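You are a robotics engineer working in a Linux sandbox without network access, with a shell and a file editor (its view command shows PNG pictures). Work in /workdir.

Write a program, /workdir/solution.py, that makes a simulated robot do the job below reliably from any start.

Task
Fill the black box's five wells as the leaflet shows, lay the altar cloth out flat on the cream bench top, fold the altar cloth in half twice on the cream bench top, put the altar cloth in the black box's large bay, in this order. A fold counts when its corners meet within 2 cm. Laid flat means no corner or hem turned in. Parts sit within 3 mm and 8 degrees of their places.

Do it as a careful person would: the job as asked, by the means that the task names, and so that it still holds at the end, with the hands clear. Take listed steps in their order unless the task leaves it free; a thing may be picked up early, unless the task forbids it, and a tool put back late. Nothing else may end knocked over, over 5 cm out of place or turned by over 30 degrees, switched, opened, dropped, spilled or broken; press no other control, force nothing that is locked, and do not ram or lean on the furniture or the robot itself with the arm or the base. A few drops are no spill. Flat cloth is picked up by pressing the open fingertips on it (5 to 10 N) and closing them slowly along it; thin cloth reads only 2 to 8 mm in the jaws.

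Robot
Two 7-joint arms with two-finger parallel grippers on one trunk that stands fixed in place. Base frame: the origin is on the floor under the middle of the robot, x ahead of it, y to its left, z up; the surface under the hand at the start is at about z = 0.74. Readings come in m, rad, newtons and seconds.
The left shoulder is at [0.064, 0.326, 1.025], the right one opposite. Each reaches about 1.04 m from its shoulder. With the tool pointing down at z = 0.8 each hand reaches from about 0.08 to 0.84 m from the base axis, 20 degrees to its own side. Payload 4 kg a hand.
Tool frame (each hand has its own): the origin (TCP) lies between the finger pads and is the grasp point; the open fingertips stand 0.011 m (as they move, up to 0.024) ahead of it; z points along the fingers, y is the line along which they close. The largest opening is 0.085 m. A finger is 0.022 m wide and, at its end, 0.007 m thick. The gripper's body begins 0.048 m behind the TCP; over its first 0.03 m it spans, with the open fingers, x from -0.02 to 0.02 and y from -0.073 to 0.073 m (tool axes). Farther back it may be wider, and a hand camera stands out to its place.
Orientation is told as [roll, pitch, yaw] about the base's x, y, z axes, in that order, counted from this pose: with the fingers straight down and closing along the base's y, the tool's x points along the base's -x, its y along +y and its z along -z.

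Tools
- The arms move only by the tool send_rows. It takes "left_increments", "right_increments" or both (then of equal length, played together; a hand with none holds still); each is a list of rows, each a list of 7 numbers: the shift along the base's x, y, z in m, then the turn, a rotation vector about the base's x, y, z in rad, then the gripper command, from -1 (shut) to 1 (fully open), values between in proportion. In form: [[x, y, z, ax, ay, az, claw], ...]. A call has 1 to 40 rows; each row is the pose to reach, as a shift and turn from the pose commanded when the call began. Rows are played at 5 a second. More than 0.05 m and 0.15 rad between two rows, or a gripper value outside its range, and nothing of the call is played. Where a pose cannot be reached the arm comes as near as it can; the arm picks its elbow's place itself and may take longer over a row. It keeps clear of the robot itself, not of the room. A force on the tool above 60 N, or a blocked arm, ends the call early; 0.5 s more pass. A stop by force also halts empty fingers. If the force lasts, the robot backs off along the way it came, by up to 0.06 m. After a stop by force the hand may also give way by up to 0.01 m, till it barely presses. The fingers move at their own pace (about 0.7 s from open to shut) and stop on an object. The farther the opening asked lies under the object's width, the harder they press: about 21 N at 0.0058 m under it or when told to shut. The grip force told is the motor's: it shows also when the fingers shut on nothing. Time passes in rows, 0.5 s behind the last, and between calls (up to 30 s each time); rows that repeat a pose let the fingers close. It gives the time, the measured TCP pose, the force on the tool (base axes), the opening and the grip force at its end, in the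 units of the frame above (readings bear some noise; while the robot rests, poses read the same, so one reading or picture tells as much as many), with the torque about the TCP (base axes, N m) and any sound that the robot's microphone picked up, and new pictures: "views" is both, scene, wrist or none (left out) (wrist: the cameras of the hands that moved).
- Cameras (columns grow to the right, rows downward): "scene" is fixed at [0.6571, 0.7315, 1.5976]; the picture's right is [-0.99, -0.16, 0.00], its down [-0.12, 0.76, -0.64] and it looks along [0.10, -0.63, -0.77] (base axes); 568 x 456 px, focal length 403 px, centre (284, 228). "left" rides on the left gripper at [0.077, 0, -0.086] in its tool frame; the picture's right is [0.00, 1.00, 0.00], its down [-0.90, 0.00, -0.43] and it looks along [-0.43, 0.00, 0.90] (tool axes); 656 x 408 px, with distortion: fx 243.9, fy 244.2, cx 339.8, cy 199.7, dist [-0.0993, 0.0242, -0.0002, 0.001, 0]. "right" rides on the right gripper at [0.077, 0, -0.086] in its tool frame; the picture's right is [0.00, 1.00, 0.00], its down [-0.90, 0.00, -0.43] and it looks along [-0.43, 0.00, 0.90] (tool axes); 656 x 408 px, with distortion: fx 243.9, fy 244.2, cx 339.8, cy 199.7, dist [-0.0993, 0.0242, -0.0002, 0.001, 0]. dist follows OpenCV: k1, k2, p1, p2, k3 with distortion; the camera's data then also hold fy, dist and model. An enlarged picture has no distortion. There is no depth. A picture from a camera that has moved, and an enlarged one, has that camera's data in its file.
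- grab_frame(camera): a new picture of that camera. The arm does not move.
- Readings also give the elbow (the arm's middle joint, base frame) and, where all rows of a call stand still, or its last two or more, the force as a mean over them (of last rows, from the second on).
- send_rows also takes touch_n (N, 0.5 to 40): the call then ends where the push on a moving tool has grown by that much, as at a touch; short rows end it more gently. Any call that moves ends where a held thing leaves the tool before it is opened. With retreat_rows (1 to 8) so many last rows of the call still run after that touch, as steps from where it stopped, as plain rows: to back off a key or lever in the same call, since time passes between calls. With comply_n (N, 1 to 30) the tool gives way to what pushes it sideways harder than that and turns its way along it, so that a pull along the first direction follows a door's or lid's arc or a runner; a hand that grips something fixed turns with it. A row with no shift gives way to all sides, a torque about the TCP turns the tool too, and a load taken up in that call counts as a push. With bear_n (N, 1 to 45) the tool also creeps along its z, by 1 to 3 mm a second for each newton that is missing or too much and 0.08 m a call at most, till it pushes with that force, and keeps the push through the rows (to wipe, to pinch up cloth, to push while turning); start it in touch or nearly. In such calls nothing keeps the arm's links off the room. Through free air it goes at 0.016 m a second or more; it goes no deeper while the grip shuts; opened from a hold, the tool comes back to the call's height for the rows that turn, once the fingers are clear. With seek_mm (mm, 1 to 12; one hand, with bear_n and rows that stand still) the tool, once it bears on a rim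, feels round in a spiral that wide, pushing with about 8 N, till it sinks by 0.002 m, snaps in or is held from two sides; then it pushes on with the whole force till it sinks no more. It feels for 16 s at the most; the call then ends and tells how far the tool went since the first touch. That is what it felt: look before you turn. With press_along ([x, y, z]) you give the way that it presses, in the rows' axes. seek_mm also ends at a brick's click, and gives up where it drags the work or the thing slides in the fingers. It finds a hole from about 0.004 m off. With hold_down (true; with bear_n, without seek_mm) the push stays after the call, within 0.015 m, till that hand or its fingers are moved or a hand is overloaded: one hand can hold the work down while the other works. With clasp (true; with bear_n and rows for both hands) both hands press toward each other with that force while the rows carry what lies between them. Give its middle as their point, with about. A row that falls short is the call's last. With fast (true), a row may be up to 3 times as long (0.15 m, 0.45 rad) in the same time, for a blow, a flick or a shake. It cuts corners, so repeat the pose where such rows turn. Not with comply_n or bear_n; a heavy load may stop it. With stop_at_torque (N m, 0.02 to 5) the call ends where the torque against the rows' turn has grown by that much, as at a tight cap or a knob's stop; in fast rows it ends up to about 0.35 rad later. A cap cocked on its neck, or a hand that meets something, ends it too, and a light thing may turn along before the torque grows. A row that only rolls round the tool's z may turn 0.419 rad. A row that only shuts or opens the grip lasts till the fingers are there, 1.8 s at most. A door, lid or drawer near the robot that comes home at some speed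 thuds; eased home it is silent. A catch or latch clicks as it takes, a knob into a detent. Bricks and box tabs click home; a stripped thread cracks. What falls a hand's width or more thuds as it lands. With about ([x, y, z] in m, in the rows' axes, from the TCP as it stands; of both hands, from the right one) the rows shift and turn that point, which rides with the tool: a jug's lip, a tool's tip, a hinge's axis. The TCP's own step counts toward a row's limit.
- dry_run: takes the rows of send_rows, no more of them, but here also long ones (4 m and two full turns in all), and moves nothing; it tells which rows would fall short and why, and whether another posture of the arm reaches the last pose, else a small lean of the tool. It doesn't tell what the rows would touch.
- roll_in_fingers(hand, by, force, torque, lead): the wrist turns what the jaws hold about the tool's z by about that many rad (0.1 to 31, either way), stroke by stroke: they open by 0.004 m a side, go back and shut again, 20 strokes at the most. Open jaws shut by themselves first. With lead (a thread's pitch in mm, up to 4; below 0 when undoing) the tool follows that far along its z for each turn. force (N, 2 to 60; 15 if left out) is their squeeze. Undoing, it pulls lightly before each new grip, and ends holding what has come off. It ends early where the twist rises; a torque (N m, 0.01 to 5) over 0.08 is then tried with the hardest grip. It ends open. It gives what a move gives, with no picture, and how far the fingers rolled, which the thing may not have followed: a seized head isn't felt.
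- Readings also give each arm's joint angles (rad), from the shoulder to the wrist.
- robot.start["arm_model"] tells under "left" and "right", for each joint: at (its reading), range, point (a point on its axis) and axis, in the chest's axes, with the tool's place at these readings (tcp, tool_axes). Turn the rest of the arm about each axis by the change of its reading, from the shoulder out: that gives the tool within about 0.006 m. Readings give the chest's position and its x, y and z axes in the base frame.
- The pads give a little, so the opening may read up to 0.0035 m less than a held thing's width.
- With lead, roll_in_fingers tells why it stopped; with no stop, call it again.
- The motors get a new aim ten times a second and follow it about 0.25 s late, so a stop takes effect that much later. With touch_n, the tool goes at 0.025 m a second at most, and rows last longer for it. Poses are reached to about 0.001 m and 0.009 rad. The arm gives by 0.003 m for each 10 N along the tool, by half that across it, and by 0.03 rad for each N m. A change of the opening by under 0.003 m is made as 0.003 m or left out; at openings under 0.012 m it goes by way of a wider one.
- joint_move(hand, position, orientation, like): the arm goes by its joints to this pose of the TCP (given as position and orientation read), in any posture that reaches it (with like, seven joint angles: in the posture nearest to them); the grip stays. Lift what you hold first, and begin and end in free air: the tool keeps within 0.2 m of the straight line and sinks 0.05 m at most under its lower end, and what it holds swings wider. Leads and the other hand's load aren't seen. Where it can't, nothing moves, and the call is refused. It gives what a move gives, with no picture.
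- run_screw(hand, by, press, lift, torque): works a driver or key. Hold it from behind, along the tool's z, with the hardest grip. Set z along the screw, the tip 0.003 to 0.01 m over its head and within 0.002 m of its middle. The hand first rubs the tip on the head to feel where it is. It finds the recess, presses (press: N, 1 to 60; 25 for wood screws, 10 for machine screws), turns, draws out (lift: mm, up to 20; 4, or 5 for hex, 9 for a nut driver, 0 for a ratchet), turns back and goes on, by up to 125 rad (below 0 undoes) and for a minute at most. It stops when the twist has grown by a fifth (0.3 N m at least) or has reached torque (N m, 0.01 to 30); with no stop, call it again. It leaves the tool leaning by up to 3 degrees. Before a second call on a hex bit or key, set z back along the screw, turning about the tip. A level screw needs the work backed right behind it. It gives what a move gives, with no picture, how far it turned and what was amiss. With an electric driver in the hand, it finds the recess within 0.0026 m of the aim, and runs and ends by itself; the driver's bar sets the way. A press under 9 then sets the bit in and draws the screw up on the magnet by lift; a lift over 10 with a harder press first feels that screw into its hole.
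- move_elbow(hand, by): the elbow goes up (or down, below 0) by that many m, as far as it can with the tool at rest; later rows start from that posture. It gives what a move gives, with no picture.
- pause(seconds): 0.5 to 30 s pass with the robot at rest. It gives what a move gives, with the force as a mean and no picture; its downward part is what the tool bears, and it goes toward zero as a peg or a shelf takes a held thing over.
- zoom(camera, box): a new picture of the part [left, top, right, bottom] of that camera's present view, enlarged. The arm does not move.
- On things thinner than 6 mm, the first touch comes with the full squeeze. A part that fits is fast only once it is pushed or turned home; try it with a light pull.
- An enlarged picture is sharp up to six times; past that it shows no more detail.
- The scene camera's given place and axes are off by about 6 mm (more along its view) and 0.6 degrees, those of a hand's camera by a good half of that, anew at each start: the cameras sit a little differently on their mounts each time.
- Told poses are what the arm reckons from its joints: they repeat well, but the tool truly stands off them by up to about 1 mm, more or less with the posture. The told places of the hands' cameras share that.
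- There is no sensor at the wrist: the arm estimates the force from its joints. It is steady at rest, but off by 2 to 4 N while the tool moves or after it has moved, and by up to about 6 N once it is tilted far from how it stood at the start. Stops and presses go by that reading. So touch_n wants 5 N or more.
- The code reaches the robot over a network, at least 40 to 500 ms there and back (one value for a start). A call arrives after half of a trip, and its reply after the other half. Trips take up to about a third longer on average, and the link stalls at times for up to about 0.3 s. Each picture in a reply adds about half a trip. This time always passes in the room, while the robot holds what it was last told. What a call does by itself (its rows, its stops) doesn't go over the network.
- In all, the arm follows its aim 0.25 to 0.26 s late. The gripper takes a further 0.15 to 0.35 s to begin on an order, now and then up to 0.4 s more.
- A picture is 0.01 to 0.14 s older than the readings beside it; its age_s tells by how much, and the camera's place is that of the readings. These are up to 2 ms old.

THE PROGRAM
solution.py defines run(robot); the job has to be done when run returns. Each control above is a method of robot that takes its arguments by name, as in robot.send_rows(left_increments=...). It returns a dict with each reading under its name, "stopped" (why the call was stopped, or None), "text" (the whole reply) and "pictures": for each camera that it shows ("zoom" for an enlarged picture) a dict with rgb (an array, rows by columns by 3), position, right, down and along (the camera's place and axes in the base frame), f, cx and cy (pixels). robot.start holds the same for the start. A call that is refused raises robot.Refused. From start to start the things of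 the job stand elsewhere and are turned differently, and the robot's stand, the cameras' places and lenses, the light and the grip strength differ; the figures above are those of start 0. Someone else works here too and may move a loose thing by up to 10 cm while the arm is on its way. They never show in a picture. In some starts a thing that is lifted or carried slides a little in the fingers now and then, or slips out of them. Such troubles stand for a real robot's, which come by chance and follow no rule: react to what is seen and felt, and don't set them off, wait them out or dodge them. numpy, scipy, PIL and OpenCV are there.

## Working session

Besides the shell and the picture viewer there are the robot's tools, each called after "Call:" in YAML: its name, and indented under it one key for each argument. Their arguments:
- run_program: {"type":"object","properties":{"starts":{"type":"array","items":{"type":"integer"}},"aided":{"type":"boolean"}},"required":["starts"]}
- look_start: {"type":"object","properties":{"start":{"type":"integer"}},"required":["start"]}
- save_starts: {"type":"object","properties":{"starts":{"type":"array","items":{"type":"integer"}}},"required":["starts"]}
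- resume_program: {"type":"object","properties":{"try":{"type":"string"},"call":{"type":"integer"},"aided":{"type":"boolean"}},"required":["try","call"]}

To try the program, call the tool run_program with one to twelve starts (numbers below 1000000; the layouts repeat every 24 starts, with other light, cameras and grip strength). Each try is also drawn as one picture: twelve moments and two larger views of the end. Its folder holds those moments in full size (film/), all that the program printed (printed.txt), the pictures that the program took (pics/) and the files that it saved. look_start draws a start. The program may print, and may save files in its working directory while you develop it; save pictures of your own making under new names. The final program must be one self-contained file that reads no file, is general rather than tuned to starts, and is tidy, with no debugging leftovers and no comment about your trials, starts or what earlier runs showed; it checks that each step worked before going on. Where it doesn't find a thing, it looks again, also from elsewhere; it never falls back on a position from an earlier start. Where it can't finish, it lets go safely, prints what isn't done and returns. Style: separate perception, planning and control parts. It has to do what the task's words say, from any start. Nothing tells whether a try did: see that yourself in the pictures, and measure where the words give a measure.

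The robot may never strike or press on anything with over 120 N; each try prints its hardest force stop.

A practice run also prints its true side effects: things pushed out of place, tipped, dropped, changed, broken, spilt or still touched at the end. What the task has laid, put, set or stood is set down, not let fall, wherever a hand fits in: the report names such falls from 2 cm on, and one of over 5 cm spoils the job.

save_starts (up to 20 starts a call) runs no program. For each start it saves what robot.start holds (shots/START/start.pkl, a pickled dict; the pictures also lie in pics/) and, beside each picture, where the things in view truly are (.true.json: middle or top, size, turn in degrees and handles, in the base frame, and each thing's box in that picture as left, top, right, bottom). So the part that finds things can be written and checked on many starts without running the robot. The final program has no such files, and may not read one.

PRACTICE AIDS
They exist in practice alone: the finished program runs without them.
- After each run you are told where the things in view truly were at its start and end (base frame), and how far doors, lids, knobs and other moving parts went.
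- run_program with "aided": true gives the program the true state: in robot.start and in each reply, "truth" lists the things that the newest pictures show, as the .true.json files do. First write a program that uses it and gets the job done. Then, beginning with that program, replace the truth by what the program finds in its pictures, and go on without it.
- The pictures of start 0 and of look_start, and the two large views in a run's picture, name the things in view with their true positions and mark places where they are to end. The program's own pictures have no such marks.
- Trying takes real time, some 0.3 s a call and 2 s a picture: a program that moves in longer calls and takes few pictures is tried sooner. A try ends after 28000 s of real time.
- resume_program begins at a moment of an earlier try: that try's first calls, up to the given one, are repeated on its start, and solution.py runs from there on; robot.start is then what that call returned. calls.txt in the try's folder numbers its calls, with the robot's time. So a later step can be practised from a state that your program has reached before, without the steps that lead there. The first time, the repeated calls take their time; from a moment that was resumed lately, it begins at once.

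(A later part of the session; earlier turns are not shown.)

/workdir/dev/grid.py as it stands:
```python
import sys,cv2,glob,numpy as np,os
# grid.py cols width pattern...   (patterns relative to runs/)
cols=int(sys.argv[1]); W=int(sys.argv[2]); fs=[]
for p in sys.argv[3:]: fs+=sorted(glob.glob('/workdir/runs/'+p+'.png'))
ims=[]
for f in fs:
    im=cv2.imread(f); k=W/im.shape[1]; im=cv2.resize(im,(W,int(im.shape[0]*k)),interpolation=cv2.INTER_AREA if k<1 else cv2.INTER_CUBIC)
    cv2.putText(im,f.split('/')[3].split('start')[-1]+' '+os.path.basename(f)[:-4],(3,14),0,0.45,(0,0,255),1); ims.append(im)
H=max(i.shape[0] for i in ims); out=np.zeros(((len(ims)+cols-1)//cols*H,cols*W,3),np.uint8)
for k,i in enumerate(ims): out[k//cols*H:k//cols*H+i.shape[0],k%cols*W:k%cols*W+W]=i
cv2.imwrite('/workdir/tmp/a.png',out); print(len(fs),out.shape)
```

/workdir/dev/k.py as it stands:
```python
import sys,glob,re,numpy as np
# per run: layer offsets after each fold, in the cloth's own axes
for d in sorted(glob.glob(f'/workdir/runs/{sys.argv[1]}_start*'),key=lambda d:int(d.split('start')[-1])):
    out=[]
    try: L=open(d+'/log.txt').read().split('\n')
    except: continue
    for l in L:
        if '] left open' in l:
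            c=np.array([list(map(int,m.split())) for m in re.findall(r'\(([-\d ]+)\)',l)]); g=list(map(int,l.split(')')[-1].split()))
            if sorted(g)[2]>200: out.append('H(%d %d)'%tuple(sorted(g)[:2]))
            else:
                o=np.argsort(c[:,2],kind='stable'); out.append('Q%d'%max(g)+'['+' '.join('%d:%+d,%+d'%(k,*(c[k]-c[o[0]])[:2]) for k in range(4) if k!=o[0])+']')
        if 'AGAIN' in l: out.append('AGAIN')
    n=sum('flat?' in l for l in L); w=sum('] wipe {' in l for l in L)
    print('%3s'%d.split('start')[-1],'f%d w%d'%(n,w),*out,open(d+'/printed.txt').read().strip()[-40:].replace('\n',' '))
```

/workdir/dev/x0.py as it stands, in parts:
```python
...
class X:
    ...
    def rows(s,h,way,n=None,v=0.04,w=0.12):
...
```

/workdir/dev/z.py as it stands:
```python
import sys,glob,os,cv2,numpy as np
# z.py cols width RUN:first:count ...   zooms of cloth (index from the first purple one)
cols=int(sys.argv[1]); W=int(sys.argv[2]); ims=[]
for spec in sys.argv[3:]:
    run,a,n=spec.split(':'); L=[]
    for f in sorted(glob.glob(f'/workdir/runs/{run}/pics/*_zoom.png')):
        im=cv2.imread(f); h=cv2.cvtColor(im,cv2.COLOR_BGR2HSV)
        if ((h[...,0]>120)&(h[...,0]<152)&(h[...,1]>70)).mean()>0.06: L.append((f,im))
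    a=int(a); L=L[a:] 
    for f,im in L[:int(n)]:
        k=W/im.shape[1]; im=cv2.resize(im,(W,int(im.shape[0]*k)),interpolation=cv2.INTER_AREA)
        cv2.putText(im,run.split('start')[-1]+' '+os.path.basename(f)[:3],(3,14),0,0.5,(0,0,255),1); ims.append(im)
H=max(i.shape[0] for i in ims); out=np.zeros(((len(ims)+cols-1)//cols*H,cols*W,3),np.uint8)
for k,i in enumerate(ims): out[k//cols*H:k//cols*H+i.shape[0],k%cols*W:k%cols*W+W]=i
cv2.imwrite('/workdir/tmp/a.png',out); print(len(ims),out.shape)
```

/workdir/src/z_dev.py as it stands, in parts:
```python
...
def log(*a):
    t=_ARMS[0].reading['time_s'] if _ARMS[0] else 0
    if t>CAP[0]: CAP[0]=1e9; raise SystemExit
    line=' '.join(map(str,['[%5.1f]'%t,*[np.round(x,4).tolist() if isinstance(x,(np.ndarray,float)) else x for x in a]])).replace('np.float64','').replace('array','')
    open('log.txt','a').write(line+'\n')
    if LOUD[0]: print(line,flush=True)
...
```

View /workdir/tmp/a.png

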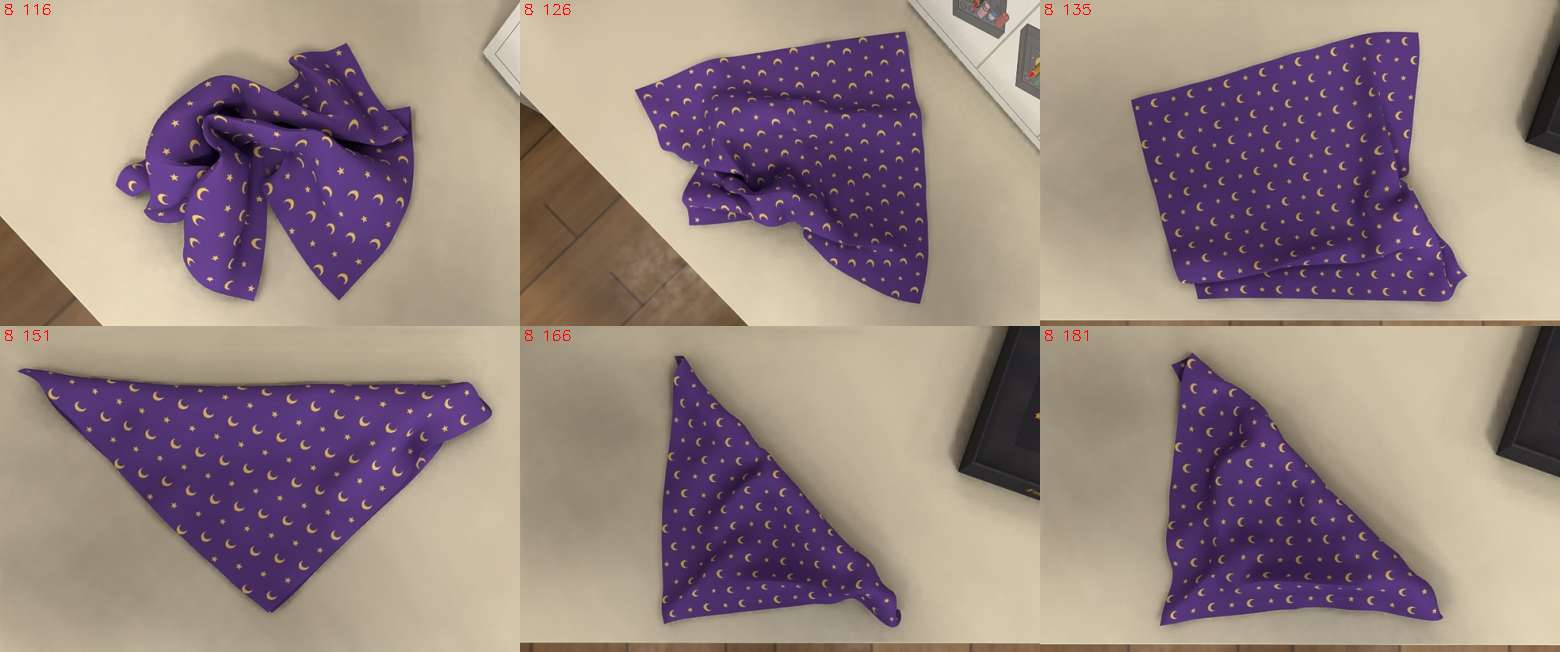

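```bash
cd /workdir && for s in 2 21 22 0 5; do echo "== $s"; cut -c1-230 runs/100_start$s/log.txt | sed -n '/carry first_fold/,/carry second_fold/p' | grep -v "^\[.*\] \[(" ; done
```

```text
== 2
[194.3] carry first_fold None [[0.0165, -0.0899], [0.3342, -0.0877], [0.3376, 0.2261], [0.0226, 0.2244]]
[194.3] wipe {'left': ([0.618, 0.204], [0.57, 0.203]), 'right': ([0.612, -0.071], [0.569, -0.075])}
[203.1] wiped open 0.99 top 0.744 (522 226 -14) (524 -90 -13) (832 -88 1) (834 227 1) 316 441 312 308 444 315
[205.9] survey open 0.97 top 0.746 (521 224 -18) (523 -90 -19) (827 -89 1) (829 225 1) 314 438 309 305 440 314
[205.9] fit [0.6698, 0.0664, -0.0096] [0.0007, 0.0015, 0.0029]
[205.9] carry first_fold ['left', 'right'] [[-0.0307, -0.0926], [0.287, -0.0873], [0.2873, 0.2266], [-0.0277, 0.2218]]
[216.9] flap [('left', 0.002, ([ 2.5, -0.3,  1.3])), ('right', 0.002, ([ 3.5, -1. ,  3.1]))]
[216.9]  open 0.99 top 0.759 (510 218 16) (510 -88 19) (820 -94 1) (826 222 1) 306 440 316 311 443 316
[220.3] lifted True open 0.55 top 0.895 (660 228 149) (663 -87 155) (819 -93 1) (826 221 1) 315 388 223 219 381 314
[222.9] laid True open 0.49 top 0.781 (784 231 36) (787 -84 41) (819 -93 1) (836 220 1) 315 328 64 52 311 313
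[236.8] left open 0.51 top 0.761 (834 227 8) (835 -82 10) (818 -93 1) (836 220 1) 309 320 10 22 302 314
[240.8] survey open 0.51 top 0.761 (834 227 8) (835 -82 10) (818 -93 1) (836 220 1) 309 320 10 22 302 314
[240.8] neat? [0.3185, 0.1553, 0.3196, 0.1581] 0.0064 gaps [0.005, 0.0, 0.0, 0.0] [[0.6781, 0.2279], [0.6808, -0.0907], [0.8362, -0.0915], [0.8362, 0.2281]]
[240.8] beyond [0.0085, 0.0079]
[240.8] carry second_fold None [[0.1371, 0.2286], [0.1402, -0.0899], [0.2955, -0.0906], [0.2952, 0.229]]
== 21
[188.2] carry first_fold None [[0.0179, -0.0887], [0.3349, -0.0841], [0.3377, 0.2308], [0.0238, 0.2267]]
[188.2] wipe {'left': ([0.619, 0.206], [0.569, 0.205]), 'right': ([0.613, -0.07], [0.568, -0.074])}
[196.9] wiped open 0.99 top 0.745 (520 226 -13) (523 -87 -14) (830 -84 1) (832 230 1) 313 439 312 307 443 314
[200.3] survey open 0.99 top 0.746 (521 226 -17) (524 -87 -19) (826 -85 1) (829 229 1) 313 436 309 303 440 314
[200.3] fit [0.6696, 0.0691, -0.0155] [0.0005, 0.0013, 0.002]
[200.3] carry first_fold ['left', 'right'] [[-0.0308, -0.0901], [0.2862, -0.0844], [0.288, 0.2305], [-0.0259, 0.2253]]
[211.7] flap [('left', 0.002, ([0.1, 4.4, 3.2])), ('right', 0.002, ([1.3, 0.5, 3.8]))]
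[211.7]  open 0.99 top 0.76 (511 219 18) (510 -87 18) (819 -89 1) (825 226 1) 306 436 315 309 444 315
[215.3] lifted True open 0.56 top 0.895 (659 228 155) (662 -87 153) (817 -88 1) (828 226 1) 315 385 229 217 386 314
[217.9] laid True open 0.48 top 0.781 (785 232 41) (786 -82 40) (811 -89 1) (835 224 1) 314 325 65 47 312 314
[231.8] left open 0.53 top 0.76 (838 232 3) (835 -80 9) (811 -89 1) (835 224 1) 312 322 9 27 304 314
[235.2] survey open 0.53 top 0.76 (838 232 3) (835 -80 9) (811 -89 1) (835 224 1) 312 322 9 27 304 314
[235.2] neat? [0.3171, 0.1613, 0.3163, 0.1591] 0.0058 gaps [0.0, 0.0, 0.0, 0.0] [[0.678, 0.2308], [0.6754, -0.0863], [0.8368, -0.0857], [0.8371, 0.2306]]
[235.2] beyond [0.0105, 0.0086]
[235.2] carry second_fold None [[0.1374, 0.232], [0.1354, -0.0851], [0.2968, -0.0842], [0.2965, 0.2321]]
== 22
[206.7] carry first_fold None [[0.0379, -0.0766], [0.3464, -0.0643], [0.3495, 0.2517], [0.0372, 0.2265]]
[206.7] wipe {'left': ([0.631, 0.207], [0.567, 0.208]), 'right': ([0.63, -0.057], [0.566, -0.058])}
[215.2] wiped open 0.96 top 0.746 (518 223 -11) (522 -72 -13) (828 -66 1) (829 250 1) 295 424 312 306 445 316
[218.5] survey open 0.96 top 0.745 (519 222 -14) (521 -73 -15) (825 -66 1) (827 250 1) 295 420 310 305 445 316
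[218.5] fit [0.6681, 0.0838, -0.0063] [0.0008, 0.0018, 0.0029]
[218.5] carry first_fold ['left', 'right'] [[-0.0256, -0.0747], [0.283, -0.065], [0.2888, 0.2509], [-0.0237, 0.2284]]
[230.2] flap [('left', 0.0019, ([2.6, 2.4, 1. ])), ('right', 0.0019, ([1.4, 1. , 1.6]))]
[230.2]  open 0.98 top 0.759 (512 218 16) (513 -74 19) (825 -66 1) (824 250 1) 292 423 314 313 449 316
[234.3] lifted True open 0.59 top 0.894 (659 232 151) (657 -69 154) (825 -66 1) (825 250 1) 301 373 224 227 392 316
[237.6] laid True open 0.51 top 0.779 (785 241 36) (783 -61 39) (827 -64 1) (836 251 1) 302 310 63 58 319 315
[252.1] left open 0.51 top 0.753 (760 244 4) (757 -65 4) (827 -64 1) (836 251 1) 309 315 76 70 326 315
[255.6] survey open 0.51 top 0.753 (760 244 4) (757 -65 4) (827 -64 1) (836 251 1) 309 315 76 70 326 315
[255.6] neat? [0.312, 0.1523, 0.3134, 0.1553] 0.0037 gaps [0.0, 0.0, 0.0, 0.0025] [[0.6806, 0.2455], [0.672, -0.0664], [0.8243, -0.0649], [0.836, 0.2483]]
[255.6] beyond [0.004, 0.0094]
[255.6] carry second_fold None [[0.1429, 0.2467], [0.1348, -0.0652], [0.287, -0.0635], [0.2982, 0.2497]]
== 0
[208.4] carry first_fold None [[0.0173, -0.1335], [0.3315, -0.1286], [0.3364, 0.1851], [0.0256, 0.1797]]
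[208.4] wipe {'left': ([0.569, 0.159], [0.518, 0.157]), 'right': ([0.561, -0.114], [0.517, -0.119])}
[217.7] wiped open 0.98 top 0.745 (468 177 -14) (473 -135 -14) (779 -129 1) (779 185 1) 312 437 311 306 443 314
[220.6] survey open 0.98 top 0.747 (470 176 -18) (474 -135 -19) (775 -130 1) (776 183 1) 311 432 307 302 439 313
[220.6] fit [0.6188, 0.0228, -0.0176] [0.0008, 0.0015, 0.0025]
[220.6] carry first_fold ['left', 'right'] [[-0.0292, -0.1372], [0.285, -0.1295], [0.2871, 0.1843], [-0.0237, 0.1761]]
[231.8] flap [('left', 0.002, ([ 0.8, -1.4,  2.6])), ('right', 0.002, ([-0.6,  2. ,  0.5]))]
[231.8]  open 1.0 top 0.758 (462 172 18) (460 -135 16) (773 -132 1) (775 183 1) 307 435 314 313 448 315
[235.0] lifted True open 0.58 top 0.895 (609 181 155) (609 -133 152) (771 -131 1) (775 183 1) 314 384 226 221 388 314
[237.8] laid True open 0.51 top 0.78 (732 187 40) (733 -129 38) (771 -130 1) (783 185 1) 316 322 64 53 320 315
[250.6] left open 0.51 top 0.751 (785 184 6) (773 -128 11) (770 -130 1) (784 184 1) 312 314 5 11 312 314
[253.4] survey open 0.51 top 0.751 (785 184 6) (773 -128 11) (770 -130 1) (784 184 1) 312 314 5 11 312 314
[253.4] neat? [0.3134, 0.1576, 0.3153, 0.1548] 0.0035 gaps [0.0, 0.0, 0.0, 0.0] [[0.6296, 0.187], [0.6171, -0.1262], [0.7746, -0.1314], [0.7844, 0.1838]]
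[253.4] beyond [0.0011, 0.0082]
[253.4] carry second_fold None [[0.1405, 0.1877], [0.1283, -0.1256], [0.2858, -0.1306], [0.2953, 0.1846]]
== 5
[165.9] carry first_fold None [[0.0139, 0.2291], [0.0276, -0.0806], [0.3442, -0.069], [0.3226, 0.2407]]
[165.9] wipe {'left': ([0.608, 0.211], [0.566, 0.219]), 'right': ([0.62, -0.059], [0.567, -0.055])}
[175.1] wiped open 0.98 top 0.746 (522 244 -13) (525 -64 -15) (831 -75 1) (831 236 1) 308 444 309 307 429 311
[178.5] survey open 0.98 top 0.746 (521 245 -15) (525 -64 -17) (828 -75 1) (829 236 1) 309 444 309 304 427 311
[178.5] fit [0.6688, 0.0851, -0.0179] [0.0007, 0.0019, 0.0024]
[178.5] carry first_fold ['left', 'right'] [[-0.023, 0.2431], [-0.0285, -0.0668], [0.2882, -0.0748], [0.2859, 0.2355]]
[190.4] flap [('left', 0.0014, ([-3.7, -2.8,  0.1])), ('right', 0.0014, ([-2. ,  0.4,  0. ]))]
[190.4]  open 1.0 top 0.755 (511 238 13) (512 -64 15) (826 -76 1) (825 236 1) 302 445 314 315 434 312
[193.7] lifted True open 0.59 top 0.893 (656 240 153) (663 -69 150) (826 -76 1) (825 236 1) 309 390 227 221 376 312
[196.5] laid True open 0.5 top 0.775 (784 240 35) (787 -71 35) (821 -77 1) (819 238 1) 311 321 49 48 313 315
[210.4] left open 0.52 top 0.752 (822 243 3) (818 -71 11) (822 -77 1) (821 236 1) 314 320 7 12 307 313
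[213.7] survey open 0.52 top 0.752 (822 243 3) (818 -71 11) (822 -77 1) (821 236 1) 314 320 7 12 307 313
[213.7] neat? [0.3133, 0.1541, 0.3161, 0.1546] 0.0029 gaps [0.002, 0.002, 0.0, 0.0] [[0.6641, 0.24], [0.6667, -0.0733], [0.8207, -0.0759], [0.8188, 0.2402]]
[213.7] beyond [0.0022, 0.0035]
[213.7] carry second_fold None [[0.1262, 0.2392], [0.1283, -0.0742], [0.2824, -0.0769], [0.2808, 0.2391]]
```

```bash
cd /workdir && python3 dev/z.py 4 400 100_start2:-6:4 100_start21:-6:4 100_start22:-6:4; ls runs/100_start2/pics | grep zoom.png | tr '\n' ' '
```

```text
12 (753, 1600, 3)
015_zoom.png 031_zoom.png 047_zoom.png 077_zoom.png 093_zoom.png 115_zoom.png 125_zoom.png 134_zoom.png 143_zoom.png 152_zoom.png 166_zoom.png 175_zoom.png 187_zoom.png 198_zoom.png 211_zoom.png 
```

View /workdir/tmp/a.png

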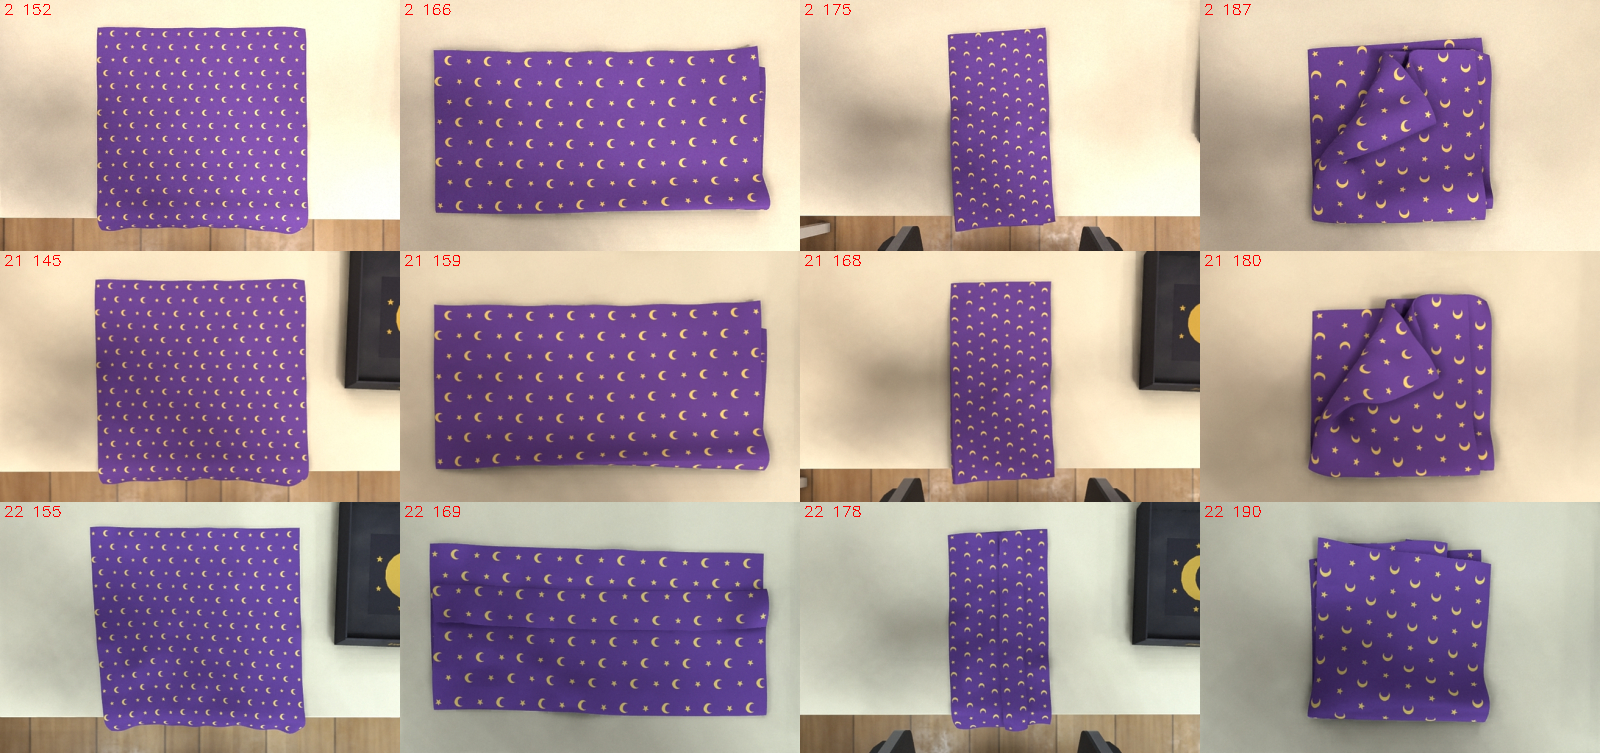

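```bash
cd /workdir && cat > dev/f1.py <<'E'
import sys,glob,re,numpy as np
# fold 1 table: order corners near-left, near-right, far-left, far-right
def C(l): return np.array([list(map(int,m.split())) for m in re.findall(r'\(([-\d ]+)\)',l)])
for run in sys.argv[1:]:
  for d in sorted(glob.glob(f'/workdir/runs/{run}_start*'),key=lambda d:int(d.split('start')[-1])):
    try: L=open(d+'/log.txt').read().split('\n')
    except: continue
    for i,l in enumerate(L):
        if 'carry first_fold [' in l:
            s=[x for x in L[:i] if '] survey open' in x][-1]; rest=L[i+1:]
            try: rows=[s]+[next(x for x in rest if k in x) for k in (']  open','] lifted','] laid','] left open')]
            except StopIteration: continue
            c=[C(x) for x in rows]; o=np.argsort(c[0][:,0]); n=sorted(o[:2],key=lambda k:-c[0][k,1]); f=sorted(o[2:],key=lambda k:-c[0][k,1])
            edge=540 if c[0][n,0].mean()>495 else 490
            q=np.array(eval(l[l.index('[[') :])); over=-np.sort(q[:,0])[:2].mean()*1000
            base=c[0][f,0]
            print('%s/%-3s own%d%d ov%2.0f hem %3.0f>%3.0f>%3.0f'%(run,d.split('start')[-1],n[0],n[1],over,*[np.linalg.norm(c[k][n[0]]-c[k][n[1]]) for k in (0,1,3)]),
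                  '| lowx',' '.join('%+3d,%+3d'%tuple(c[k][f,0]-base) for k in (1,2,3,4)),'| lowy %+d,%+d'%tuple(c[4][f,1]-c[0][f,1]),
                  '| held %+d,%+d z%d,%d'%(*(c[3][n,0]-base),*c[3][n,2]),'| dx %+3d,%+3d dy %+3d,%+3d z%2d,%2d'%(*(c[4][n,0]-c[4][f,0]),*(c[4][n,1]-c[4][f,1]),*c[4][n,2]),'top',re.search(r'top ([\d.]+)',rows[4]).group(1))
E
python3 dev/f1.py 098 099 100
```

```text
098/9   own01 ov28 hem 314>302>309 | lowx  -3, -3  -2, -3  +5, -5  +5, -7 | lowy -2,-1 | held -45,-46 z40,37 | dx  +4, -4 dy  -3, -2 z 4,10 top 0.751
099/1   own01 ov26 hem 311>301>309 | lowx  -2, -3  -3, -1  +1, -1  +1, -1 | lowy -2,-1 | held -45,-43 z43,36 | dx  +7,-12 dy  +2, -3 z 4,10 top 0.757
099/3   own01 ov28 hem 311>300>309 | lowx  -2, -3  -3, +0  -4, +6  -4, +6 | lowy -1,-1 | held -47,-39 z39,39 | dx  +2, +1 dy  +4, +5 z 7,11 top 0.751
099/4   own01 ov30 hem 311>305>314 | lowx  -3, +0  -3, +2  +5, +4  +5, +3 | lowy -3,+2 | held -46,-38 z40,37 | dx  +6, -8 dy  +1, -6 z 4,11 top 0.754
099/6   own01 ov32 hem 310>292>300 | lowx  -3, +0  -3, +0  +0, -1  +0, -1 | lowy +4,+3 | held -45,-40 z43,35 | dx  +3, -8 dy  -1, +3 z10,11 top 0.755
099/7   own01 ov26 hem 308>295>304 | lowx  -2, -2  -3, -1  +1, +3  +1, +3 | lowy +0,-1 | held -47,-41 z44,39 | dx  +5, +3 dy  +4, +7 z 4,10 top 0.75
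099/9   own01 ov32 hem 311>290>296 | lowx  -6, -4  -5, -3  +1, -3  +1, -3 | lowy -1,-1 | held -44,-39 z46,38 | dx  +6, -2 dy  +2, +3 z 3,11 top 0.752
099/11  own01 ov28 hem 308>302>311 | lowx  -2, -2  -2, -2  +2, -2  +2, -2 | lowy -3,-1 | held -46,-41 z42,33 | dx  +6,-11 dy  +2, -3 z 4,11 top 0.755
099/17  own01 ov27 hem 308>302>312 | lowx  -2, -5  -1, -5  +7, -2  +7, -2 | lowy +0,+0 | held -41,-39 z41,40 | dx  +4, +9 dy  +0, +3 z 4,11 top 0.76
099/18  own01 ov29 hem 311>307>314 | lowx  -2, +0  -2, +1  -2, +2  -2, +2 | lowy -1,+1 | held -47,-41 z35,33 | dx  +2,-14 dy  +0, -4 z 7,11 top 0.758
099/20  own01 ov29 hem 311>292>300 | lowx  -5, -2  -6, -1  -2, +1  -2, +0 | lowy +0,-1 | held -47,-41 z42,37 | dx  +3, -7 dy  +1, +2 z10,11 top 0.755
099/22  own12 ov27 hem 310>306>315 | lowx  -4, -3  -4, -2  +1, +5  -1, +5 | lowy -1,+0 | held -45,-43 z36,38 | dx  +2, +1 dy  -4, +1 z16, 4 top 0.756
100/0   own01 ov26 hem 311>307>316 | lowx  -1, -2  -1, -4  +7, -4  +8, -5 | lowy +1,+0 | held -44,-42 z40,38 | dx  +1, +3 dy  +0, +2 z 6,11 top 0.751
100/2   own01 ov29 hem 314>306>315 | lowx  -3, -7  -3, -8  +7, -8  +7, -9 | lowy -5,-4 | held -45,-40 z36,41 | dx  -2,+17 dy  +7,+11 z 8,10 top 0.761
100/5   own01 ov26 hem 309>302>311 | lowx  -4, -2  -4, -2 -10, -7  -8, -6 | lowy +0,-2 | held -45,-41 z35,35 | dx  +1, -4 dy  +7, +6 z 3,11 top 0.752
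100/10  own01 ov27 hem 312>303>311 | lowx  -3, -6  -4, -4  -5, -1  -7, -1 | lowy -2,-2 | held -49,-45 z38,42 | dx  +1, +3 dy  +9, +7 z 5,10 top 0.75
100/12  own01 ov25 hem 308>302>308 | lowx  -2, -2  -3, -1  -3, -3  -3, -2 | lowy +1,-1 | held -44,-43 z38,37 | dx  +3, -7 dy  +5, +3 z 5,11 top 0.755
100/13  own01 ov24 hem 308>302>310 | lowx  -3, -2  -4, -1 +10, +1 +10, +1 | lowy -5,-5 | held -40,-43 z40,43 | dx  +6, +4 dy  +8, +6 z 3,10 top 0.75
100/14  own01 ov26 hem 312>304>314 | lowx  -3, -3  -3, -3  +8, -3  +8, -3 | lowy -5,-2 | held -45,-40 z36,37 | dx  +5, +1 dy  +9, +4 z 3,11 top 0.751
100/15  own01 ov28 hem 310>300>308 | lowx  -3, -6  -3, -6  +5, -6  +5, -6 | lowy -5,-4 | held -47,-42 z40,38 | dx  +4, +0 dy  +9, +7 z 4,11 top 0.751
100/19  own01 ov25 hem 309>304>311 | lowx  -3, -3  -3, -3  +4, -7  +4, -7 | lowy -3,-3 | held -46,-45 z38,37 | dx  +6, -3 dy  +7, +6 z 4,11 top 0.751
100/21  own01 ov28 hem 313>306>314 | lowx  -4, -7  -1, -9  +6,-15  +6,-15 | lowy -5,-4 | held -44,-40 z41,40 | dx  +3,+24 dy  +8, +9 z 3, 9 top 0.76
100/22  own01 ov25 hem 295>292>302 | lowx  -3, +0  -2, +0  +9, +2  +9, +2 | lowy +1,+2 | held -42,-42 z36,39 | dx -76,-70 dy  -7, -1 z 4, 4 top 0.753
```

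```bash
cd /workdir && for r in 093 094 095 096 097 098; do for d in runs/${r}_start*; do echo $d $(ls $d/pics | grep -c "_left.png"); done; done; ls runs/098_start9/pics | grep png | tr '\n' ' '; cut -c1-150 runs/098_start9/log.txt | head -30
```

```text
runs/093_start3 4
runs/094_start3 1
runs/095_start9 1
runs/096_start3 4
runs/097_start9 1
runs/098_start9 1
157_right.png 159_left.png 159_right.png 160_scene.png 162_right.png 163_zoom.png 171_right.png 172_zoom.png 180_right.png 181_zoom.png 193_right.png 194_zoom.png 202_right.png 203_zoom.png 213_right.png 214_zoom.png 217_right.png 225_right.png 226_zoom.png 231_right.png 237_right.png 238_zoom.png [241.1] survey open 0.99 top 0.754 (513 303 1) (521 -3 1) (832 -11 1) (826 303 1) 306 448 313 311 432 314
[241.1] flat? True 0.94 dep 0.005 (823 299 m0.9) (516 302 m1.0) (521 -0 m0.8) (826 -8 m0.8)
[241.1] wipe {'left': ([0.538, 0.022], [0.533, -0.11]), 'right': ([0.806, 0.011], [0.813, -0.11])}
[252.5] wiped open 1.0 top 0.748 (509 177 1) (525 -140 1) (839 -127 1) (824 186 1) 317 449 315 314 442 313
[257.1] survey open 1.0 top 0.749 (509 177 1) (524 -139 1) (835 -130 1) (825 184 1) 316 448 316 311 442 314
[257.1] flat? True 0.96 dep 0.005 (821 180 m0.8) (512 175 m1.0) (523 -136 m0.8) (829 -129 m0.9)
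[257.1] carry first_fold None [[0.0232, 0.175], [0.0278, -0.1379], [0.3418, -0.1306], [0.3327, 0.1834]]
[257.1] wipe {'left': ([0.568, 0.156], [0.515, 0.159]), 'right': ([0.572, -0.118], [0.515, -0.117])}
[267.0] wiped open 0.99 top 0.747 (467 181 -14) (472 -133 -13) (782 -129 1) (776 185 1) 314 442 309 310 440 314
[270.4] survey open 0.98 top 0.747 (469 181 -20) (472 -133 -15) (780 -130 1) (774 185 1) 314 440 306 308 439 315
[270.4] fit [0.6174, 0.0247, -0.0025] [0.0013, 0.0023, 0.0041]
[270.4] carry first_fold ['left', 'right'] [[-0.0281, 0.1799], [-0.0289, -0.1331], [0.2852, -0.1312], [0.2816, 0.1829]]
[282.9] flap [('left', 0.002, ([1.2, 0.7, 2.4])), ('right', 0.0015, ([-3.4, -1.1,  1.8]))]
[282.9]  open 0.98 top 0.757 (458 171 17) (462 -131 16) (777 -130 1) (771 185 1) 302 439 314 315 442 315
[286.7] lifted True open 0.56 top 0.894 (604 175 154) (611 -134 150) (777 -130 1) (772 185 1) 309 383 227 223 387 315
[286.7] [([-0.1, -0.3,  0.9]), ([-2.2,  0.6, -1.4])]
[289.6] laid True open 0.51 top 0.78 (729 177 40) (734 -132 37) (775 -131 1) (779 183 1) 309 314 64 55 320 314
[289.6] [([ 0.1,  0.2, -0.1]), ([0. , 1.4, 1.1])]
[302.8] left open 0.51 top 0.751 (783 180 4) (769 -133 10) (773 -131 1) (779 183 1) 313 311 6 10 316 314
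[305.7] survey open 0.51 top 0.751 (783 180 4) (769 -133 10) (773 -131 1) (779 183 1) 313 311 6 10 316 314
[305.7] neat? [0.3142, 0.1526, 0.3157, 0.1543] 0.0036 gaps [0.0, 0.0, 0.004, 0.0] [[0.6278, 0.1851], [0.6171, -0.1288], [0.7695, -0.1339], [0.7821, 0.
[305.7] beyond [0.0026, 0.0105]
[305.7] ledges [[0.004, 0.0714], [0.004, 0.0309]]
[305.7] carry second_fold None [[0.1378, 0.1851], [0.1271, -0.1288], [0.2795, -0.1339], [0.2921, 0.1816]]
[305.7] wipe {'left': ([0.699, 0.026], [0.621, 0.026])}
[319.1] wiped open 0.51 top 0.75 (466 102 -4) (777 104 10) (774 107 1) (466 98 -10) 311 308 7 10 312 308
[323.4] survey open 0.51 top 0.75 (465 102 -6) (776 104 10) (773 107 1) (465 98 -12) 311 308 7 10 312 308
[323.4] fit [0.6187, 0.0249, 0.0139] [0.0008, 0.0018, 0.0035]
[323.4] carry second_fold ['left'] [[-0.0266, -0.0544], [0.2875, -0.0492], [0.2848, 0.1034], [-0.0309, 0.0999]]
[335.4] flap [('left', 0.0024, ([2.1, 1.1, 0.8]))]
```

```bash
cd /workdir && ls runs/096_start3/pics | grep png | tr '\n' ' '; python3 dev/grid.py 2 760 '096_start3/pics/1[0-9][0-9]_left' '096_start3/pics/1[0-9][0-9]_right' ; cat runs/096_start3/calls.txt | sed -n '96,140p' | cut -c1-100
```

```text
123_right.png 125_left.png 125_right.png 126_scene.png 128_right.png 129_zoom.png 137_right.png 138_zoom.png 142_left.png 143_right.png 146_left.png 147_right.png 150_left.png 151_right.png 157_right.png 158_zoom.png 12 (2832, 1520, 3)
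96 180.9 s send_rows
97 181.1 s grab_frame
98 182.3 s pause
99 184.0 s send_rows
100 184.3 s grab_frame
101 188.3 s send_rows
102 188.5 s grab_frame
103 188.9 s zoom
104 193.2 s send_rows
105 194.3 s send_rows
106 196.3 s send_rows
107 198.8 s send_rows
108 199.8 s send_rows
109 203.9 s send_rows
110 204.1 s grab_frame
111 204.3 s zoom
112 210.9 s send_rows
113 213.6 s send_rows
114 213.7 s grab_frame
115 214.0 s grab_frame
116 216.3 s send_rows
117 220.1 s send_rows
118 220.2 s grab_frame
119 220.5 s grab_frame
120 223.3 s send_rows
121 223.4 s grab_frame
122 223.7 s grab_frame
123 229.0 s send_rows
124 233.3 s joint_move
125 237.8 s joint_move
126 241.1 s send_rows
127 241.2 s grab_frame
128 241.6 s zoom
```

```bash
cd /workdir && python3 dev/grid.py 2 760 '096_start3/pics/146_left' '096_start3/pics/147_right' '096_start3/pics/150_left' '096_start3/pics/151_right'
```

```text
4 (944, 1520, 3)
```

View /workdir/tmp/a.png

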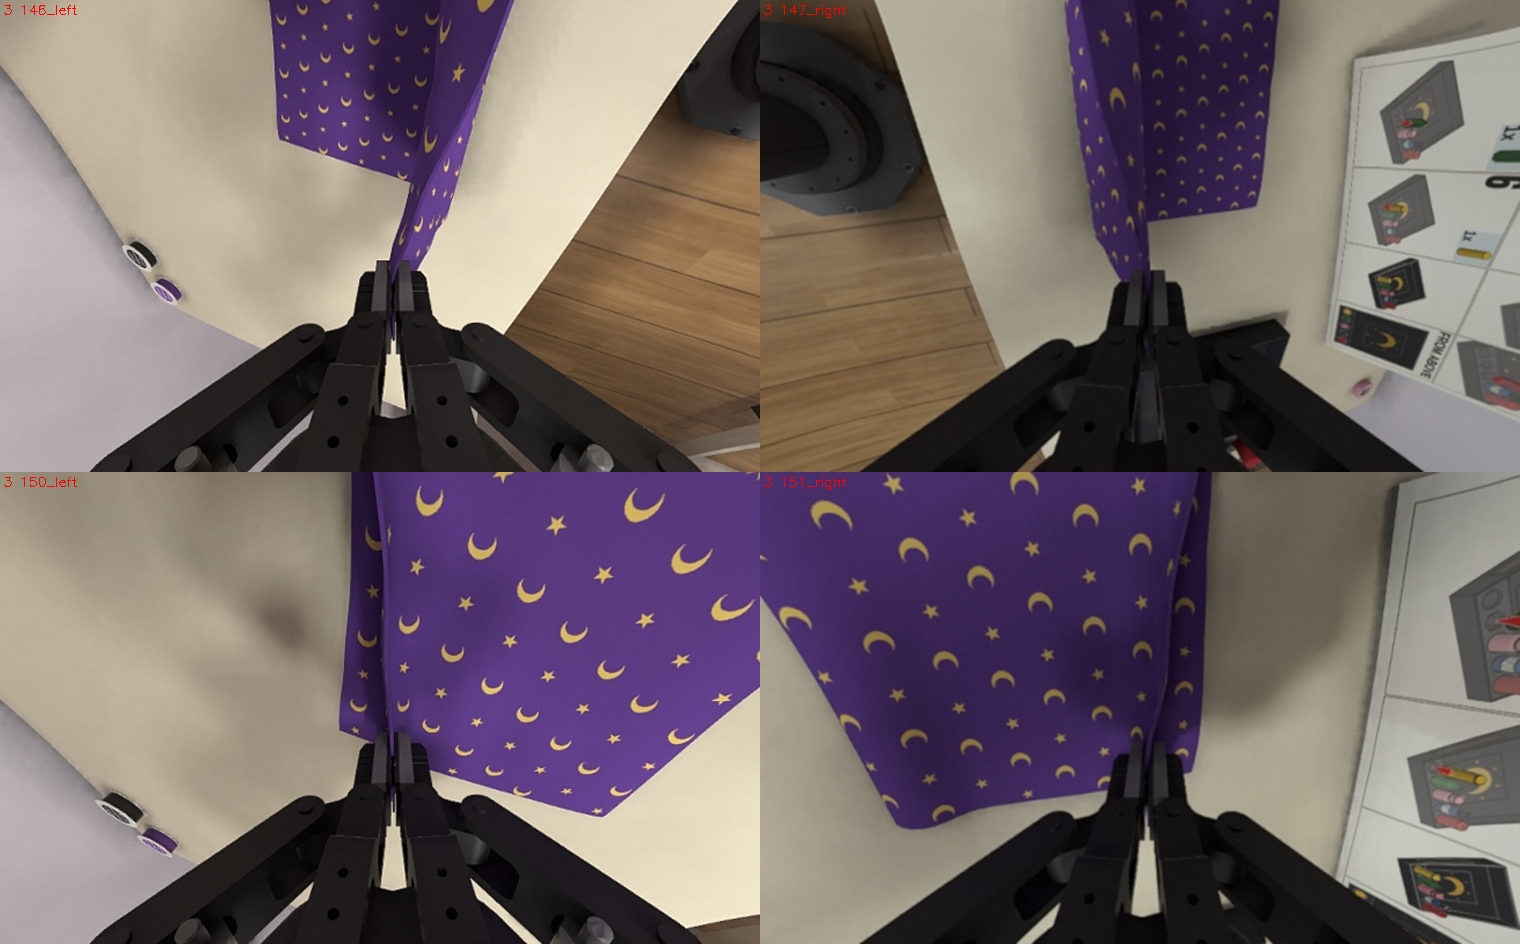

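```bash
cd /workdir && python3 dev/k.py 099 | cut -c1-170; python3 dev/k.py 100 | cut -c1-170; cat > dev/f2.py <<'E'
import sys,glob,re,numpy as np
# fold 2 table; own corners, bench axes
def C(l): return np.array([list(map(int,m.split())) for m in re.findall(r'\(([-\d ]+)\)',l)])
for run in sys.argv[1:]:
  for d in sorted(glob.glob(f'/workdir/runs/{run}_start*'),key=lambda d:int(d.split('start')[-1])):
    try: L=open(d+'/log.txt').read().split('\n')
    except: continue
    for i,l in enumerate(L):
        if 'carry second_fold [' in l:
            s=[x for x in L[:i] if '] survey open' in x][-1]; rest=L[i+1:]
            try: rows=[s]+[next(x for x in rest if k in x) for k in (']  open','] lifted','] laid','] left open')]
            except StopIteration: continue
            c=[C(x) for x in rows]; o=np.argsort(c[0][:,0]); n=sorted(o[:2],key=lambda k:c[0][k,2]); f=sorted(o[2:],key=lambda k:c[0][k,2])
            if c[0][n[0],2]==c[0][n[1],2] or 1: n=sorted(o[:2],key=lambda k:min((k-f[0])%4,(f[0]-k)%4))
            q=np.array(eval(l[l.index('[[') :])); over=-np.sort(q[:,0])[:2].mean()*1000
            b=c[0][f[0]]; order=[f[0],f[1],n[1],n[0]]
            F=lambda v:'%+3d,%+3d'%tuple(v[:2])
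            print('%s/%-3s %s %s ov%2.0f'%(run,d.split('start')[-1],''.join(map(str,order)),l.split("'")[1][0],over),'pre far',F(c[0][f[1]]-b),'near',F(c[0][n[1]]-c[0][n[0]]),
                  '| low',' '.join(F(c[k][f[0]]-b) for k in (1,3,4)),'| held',*[F(c[3][k]-b)+' z%d'%c[3][k,2] for k in order[2:]],'| end',*[F(c[4][k]-c[4][f[0]]) for k in order[1:]],'top',re.search(r'top ([\d.]+)',rows[4]).group(1))
E
python3 dev/f2.py 099 100
```

```text
  1 f5 w6 H(8 15) Q21[0:-2,-14 1:+1,-9 3:-11,-13] Q29[0:+8,+16 1:+3,+10 3:+20,+15] AGAIN t once; fold it again; put it in the bay
  3 f4 w6 H(7 11) Q14[0:+4,-2 1:+13,+5 2:+4,+2] Q14[0:-1,-1 1:+8,-6 2:+3,+6] The job is done.
  4 f4 w6 H(7 14) Q12[0:+8,+0 1:+5,-4 3:-4,-3] Q16[0:-2,+8 1:-2,+9 3:+13,+7] The job is done.
  6 f3 w5 H(10 13) Q12[0:+2,-2 1:+0,-5 3:-9,+2] Q16[0:-1,+10 1:+0,+9 3:+12,+7] The job is done.
  7 f3 w5 H(7 12) Q13[0:+4,-5 1:+7,-2 2:-1,-2] Q13[0:-2,-2 1:+5,-2 2:+0,+9] The job is done.
  9 f3 w5 H(7 11) Q18[0:+7,-2 1:-2,+0 3:-10,+0] Q23[0:-2,+13 1:+5,+5 3:+18,+12] The job is done.
 11 f3 w5 H(7 15) Q18[0:+3,+0 1:+3,-9 3:-12,+0] Q20[0:+1,+6 1:-1,+11 3:+18,+6] The job is done.
 14 f10 w1 
 17 f11 w8 H(5 14) AGAIN 
 18 f4 w6 H(6 18) Q20[0:+3,-2 1:+5,-11 3:-10,+2] Q23[0:+0,+11 1:-3,+20 3:+17,+9] The job is done.
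 20 f3 w5 H(10 12) Q20[0:+2,+0 1:-2,-4 3:-17,+4] Q26[0:+3,+10 1:+3,+9 3:+23,+8] The job is done.
 22 f9 w13 AGAIN H(3 16) Q19[1:-2,-6 2:+2,-4 3:-11,-9] 
  0 f5 w7 H(5 11) Q11[0:-1,-1 1:+2,-3 2:-8,-4] Q16[0:+2,+1 1:+4,+2 2:-3,+13] The job is done.
  2 f4 w6 H(10 22) Q17[0:+7,+2 1:-7,-6 2:-6,+9] Q23[0:+2,-5 1:-2,+13 2:+14,+14] The job is done.
  5 f3 w5 H(7 12) Q14[0:+6,+0 1:+1,-2 2:-5,-7] Q15[0:+0,-1 1:+2,+6 2:-2,+12] The job is done.
  8 f10 w2 
 10 f3 w5 H(10 12) Q15[0:+8,+2 1:-5,-5 2:-5,-3] Q12[0:+0,+0 1:+5,+9 2:+7,+9] at the jade point; seat the incense tube
 12 f3 w5 H(7 13) Q16[0:+4,-2 1:+9,+1 2:-3,-7] Q17[0:+1,-3 1:+6,-4 2:-2,+10] The job is done.
 13 f3 w5 H(10 12) Q10[0:+8,-5 1:+1,-9 2:+1,-6] Q13[0:-2,-4 1:-5,+7 2:-3,+7] The job is done.
 14 f3 w5 H(10 11) Q11[0:+7,-4 1:+8,-2 2:+3,-5] Q12[0:+0,-1 1:+3,+0 2:+3,+7] The job is done.
 15 f3 w5 H(10 12) Q15[0:+8,-4 1:+13,-2 2:+12,-2] Q10[0:-2,-4 1:+1,-7 2:+1,-3] The job is done.
 19 f3 w5 H(10 12) Q13[0:+6,-5 1:+4,-6 2:-1,-11] Q14[0:-3,+0 1:-2,+5 2:-6,+9] The job is done.
 21 f4 w6 H(9 27) Q26[0:+9,-2 1:+13,+0 2:+13,+19] Q28[0:+2,-6 1:+5,-8 2:+26,-6] The job is done.
 22 f5 w6 H(70 76) Q84[0:-9,+76 1:+5,+69 2:-13,-8] Q100[0:+90,+17 1:+83,+8 2:-10,+16] The job is done.
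099/1   2103 l ov32 pre far  -2,-10 near  -3, +3 | low  -1, +1  -7, +8  -7, +8 | held -36, -7 z36 -51, -8 z30 | end  +1, -9  -2,-14 -11,-13 top 0.763
099/3   3012 l ov26 pre far  +3, -1 near  +1, +1 | low  +0, +0  +3, +1  +3, +1 | held  -9,+13 z39 -48, +2 z35 | end  +4, -2 +13, +5  +4, +2 top 0.765
099/4   2103 l ov29 pre far  +2, -7 near  -3, +4 | low  -1, +0  +2, +1  +2, +1 | held -21, -4 z43 -32, -8 z40 | end  +5, -4  +8, +0  -4, -3 top 0.775
099/6   2103 l ov29 pre far  -3, -8 near  -3, +1 | low  +0, +0  +1, +1  +1, +1 | held -24, -4 z41 -39, -6 z40 | end  +0, -5  +2, -2  -9, +2 top 0.773
099/7   3012 l ov25 pre far  +3, -5 near  +1, +0 | low  +0, +0  +0, +0  +0, +0 | held -10, +8 z35 -56, +5 z34 | end  +4, -5  +7, -2  -1, -2 top 0.759
099/9   2103 l ov29 pre far  -5, -1 near  -3, +4 | low  +0, +0  +3, +0  +3, +0 | held -35, +0 z42 -37, -3 z37 | end  -2, +0  +7, -2 -10, +0 top 0.76
099/11  2103 l ov31 pre far  +0,-11 near  -4, +4 | low  +0, +0  +3, +1  +3, +1 | held -21, -4 z43 -35, -5 z36 | end  +3, -9  +3, +0 -12, +0 top 0.775
099/18  2103 l ov30 pre far  +3,-13 near  -3, +2 | low  +0, +0  +4, +2  +4, +2 | held -15, -5 z40 -35, -5 z39 | end  +5,-11  +3, -2 -10, +2 top 0.776
099/20  2103 l ov29 pre far  -4, -6 near  -5, +3 | low  +0, +0  +3, -1  +3, -1 | held -22, -4 z43 -37, -2 z33 | end  -2, -4  +2, +0 -17, +4 top 0.773
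099/22  0123 l ov30 pre far  -4, -3 near  +0, -1 | low  +0, +0  +2, +1  +2, +1 | held -26, -4 z38 -51, -3 z33 | end  -2, -6  +2, -4 -11, -9 top 0.762
100/0   3012 l ov25 pre far  +0, +0 near  -3, -1 | low  -1, +0  +2, +0  +2, +0 | held -18, +6 z38 -57, +2 z35 | end  -1, -1  +2, -3  -8, -4 top 0.764
100/2   3012 l ov26 pre far  +7, +2 near  +9,-16 | low  -1, +0  -1, +0  -1, +0 | held -13, +2 z23 -34, +9 z38 | end  +7, +2  -7, -6  -6, +9 top 0.775
100/5   3012 l ov28 pre far  +6, +0 near  -2, +6 | low  -2, -1  -2, -1  -2, -1 | held -24, +3 z37 -39, -6 z39 | end  +6, +0  +1, -2  -5, -7 top 0.766
100/10  3012 l ov27 pre far  +8, +2 near  +3, -1 | low  +0, -1  -1, -1  -1, -1 | held -16, +3 z27 -37, -1 z38 | end  +8, +2  -5, -5  -5, -3 top 0.764
100/12  3012 l ov27 pre far  +5, -3 near  -3, +9 | low  -1, -1  +1, -1  +1, -1 | held -20, +8 z37 -51, -3 z37 | end  +4, -2  +9, +1  -3, -7 top 0.767
100/13  3012 l ov27 pre far  +8, -5 near  +0, +0 | low  -1, -1  +0, -1  +0, +0 | held -13, -1 z32 -31, -5 z40 | end  +8, -5  +1, -9  +1, -6 top 0.762
100/14  3012 l ov26 pre far  +8, -4 near  -2, +1 | low  -2, +0  -1, -1  -1, -1 | held  -5, +7 z33 -24, -4 z41 | end  +7, -4  +8, -2  +3, -5 top 0.757
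100/15  3012 l ov30 pre far  +8, -4 near  -2, +2 | low  -4, -1  -3, -1  -3, -1 | held  -7, +5 z35 -33, -4 z42 | end  +8, -4 +13, -2 +12, -2 top 0.761
100/19  3012 l ov28 pre far  +6, -5 near  -1, +5 | low  -3, -1  -3, -1  -3, -1 | held -12, +3 z33 -27, -8 z42 | end  +6, -5  +4, -6  -1,-11 top 0.764
100/21  3012 l ov24 pre far  +8, -3 near  +6,-22 | low  +0, +0  +3, -1  +3, -1 | held  -2, +8 z35 -35,+17 z40 | end  +9, -2 +13, +0 +13,+19 top 0.777
100/22  3012 l ov27 pre far -10,+76 near  -7,+72 | low  -1, +0  -1, -1  -1, -1 | held -46,+69 z43 -54, -5 z34 | end  -9,+76  +5,+69 -13, -8 top 0.766
```

```bash
cd /workdir && grep -h "BOX MOVED" runs/*/log.txt | sed 's/Frame(origin=//g' | cut -c1-200 | tail -20; cat dev/L.py; ls runs/100_start10/pics | grep png | tail -8; grep -h calib runs/100_start10/log.txt
```

```text
[ 56.9] BOX MOVED ([ 0.74914797, -0.22546231,  0.745     ]), yaw=(-1.6036508698789298)) ([ 0.75076449, -0.22698969,  0.745     ]), yaw=(-1.6105681528040767))
[ 95.2] BOX MOVED ([ 0.75018558, -0.22734799,  0.745     ]), yaw=(-1.6101753632631544)) ([ 0.75138338, -0.22934471,  0.745     ]), yaw=(-1.6120344253034875))
[323.5] BOX MOVED ([ 0.77027362, -0.3500117 ,  0.745     ]), yaw=(-1.6195989126883987)) ([ 0.77163111, -0.3514941 ,  0.745     ]), yaw=(-1.6202858076208813))
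[311.1] BOX MOVED ([ 0.74285576, -0.30927522,  0.745     ]), yaw=(-1.5298435609639234)) ([ 0.74349279, -0.31136034,  0.745     ]), yaw=(-2.4296941359533326))
[296.4] BOX MOVED ([ 0.69674406, -0.36476556,  0.745     ]), yaw=(-1.4739407349184874)) ([ 0.69867452, -0.36353421,  0.745     ]), yaw=(-1.4762806035280591))
[ 57.4] BOX MOVED ([ 0.75064025, -0.22565445,  0.745     ]), yaw=(-1.6055862433463841)) ([ 0.75160327, -0.22773522,  0.745     ]), yaw=(-1.6114063003002104))
import json,glob,os,sys,numpy as np,cv2
def src(*names):
    g={}
    code=''.join(open('/workdir/src/'+n+'.py').read() for n in names)
    exec(compile(code,'src','exec'),g); return g
def load(path):
    p=json.load(open(path+'.json')); p['rgb']=cv2.imread(path+'.png')[...,::-1].copy(); return p
def run(prefix): return sorted(glob.glob('/workdir/runs/%s*'%prefix))[-1]
164_zoom.png
166_right.png
179_right.png
180_zoom.png
186_right.png
192_right.png
193_zoom.png
194_right.png
[ 26.7] calib 3 [-0.0009, -0.0002, 0.0007, -0.0075, 0.0023, 0.0017] 0.0002
```

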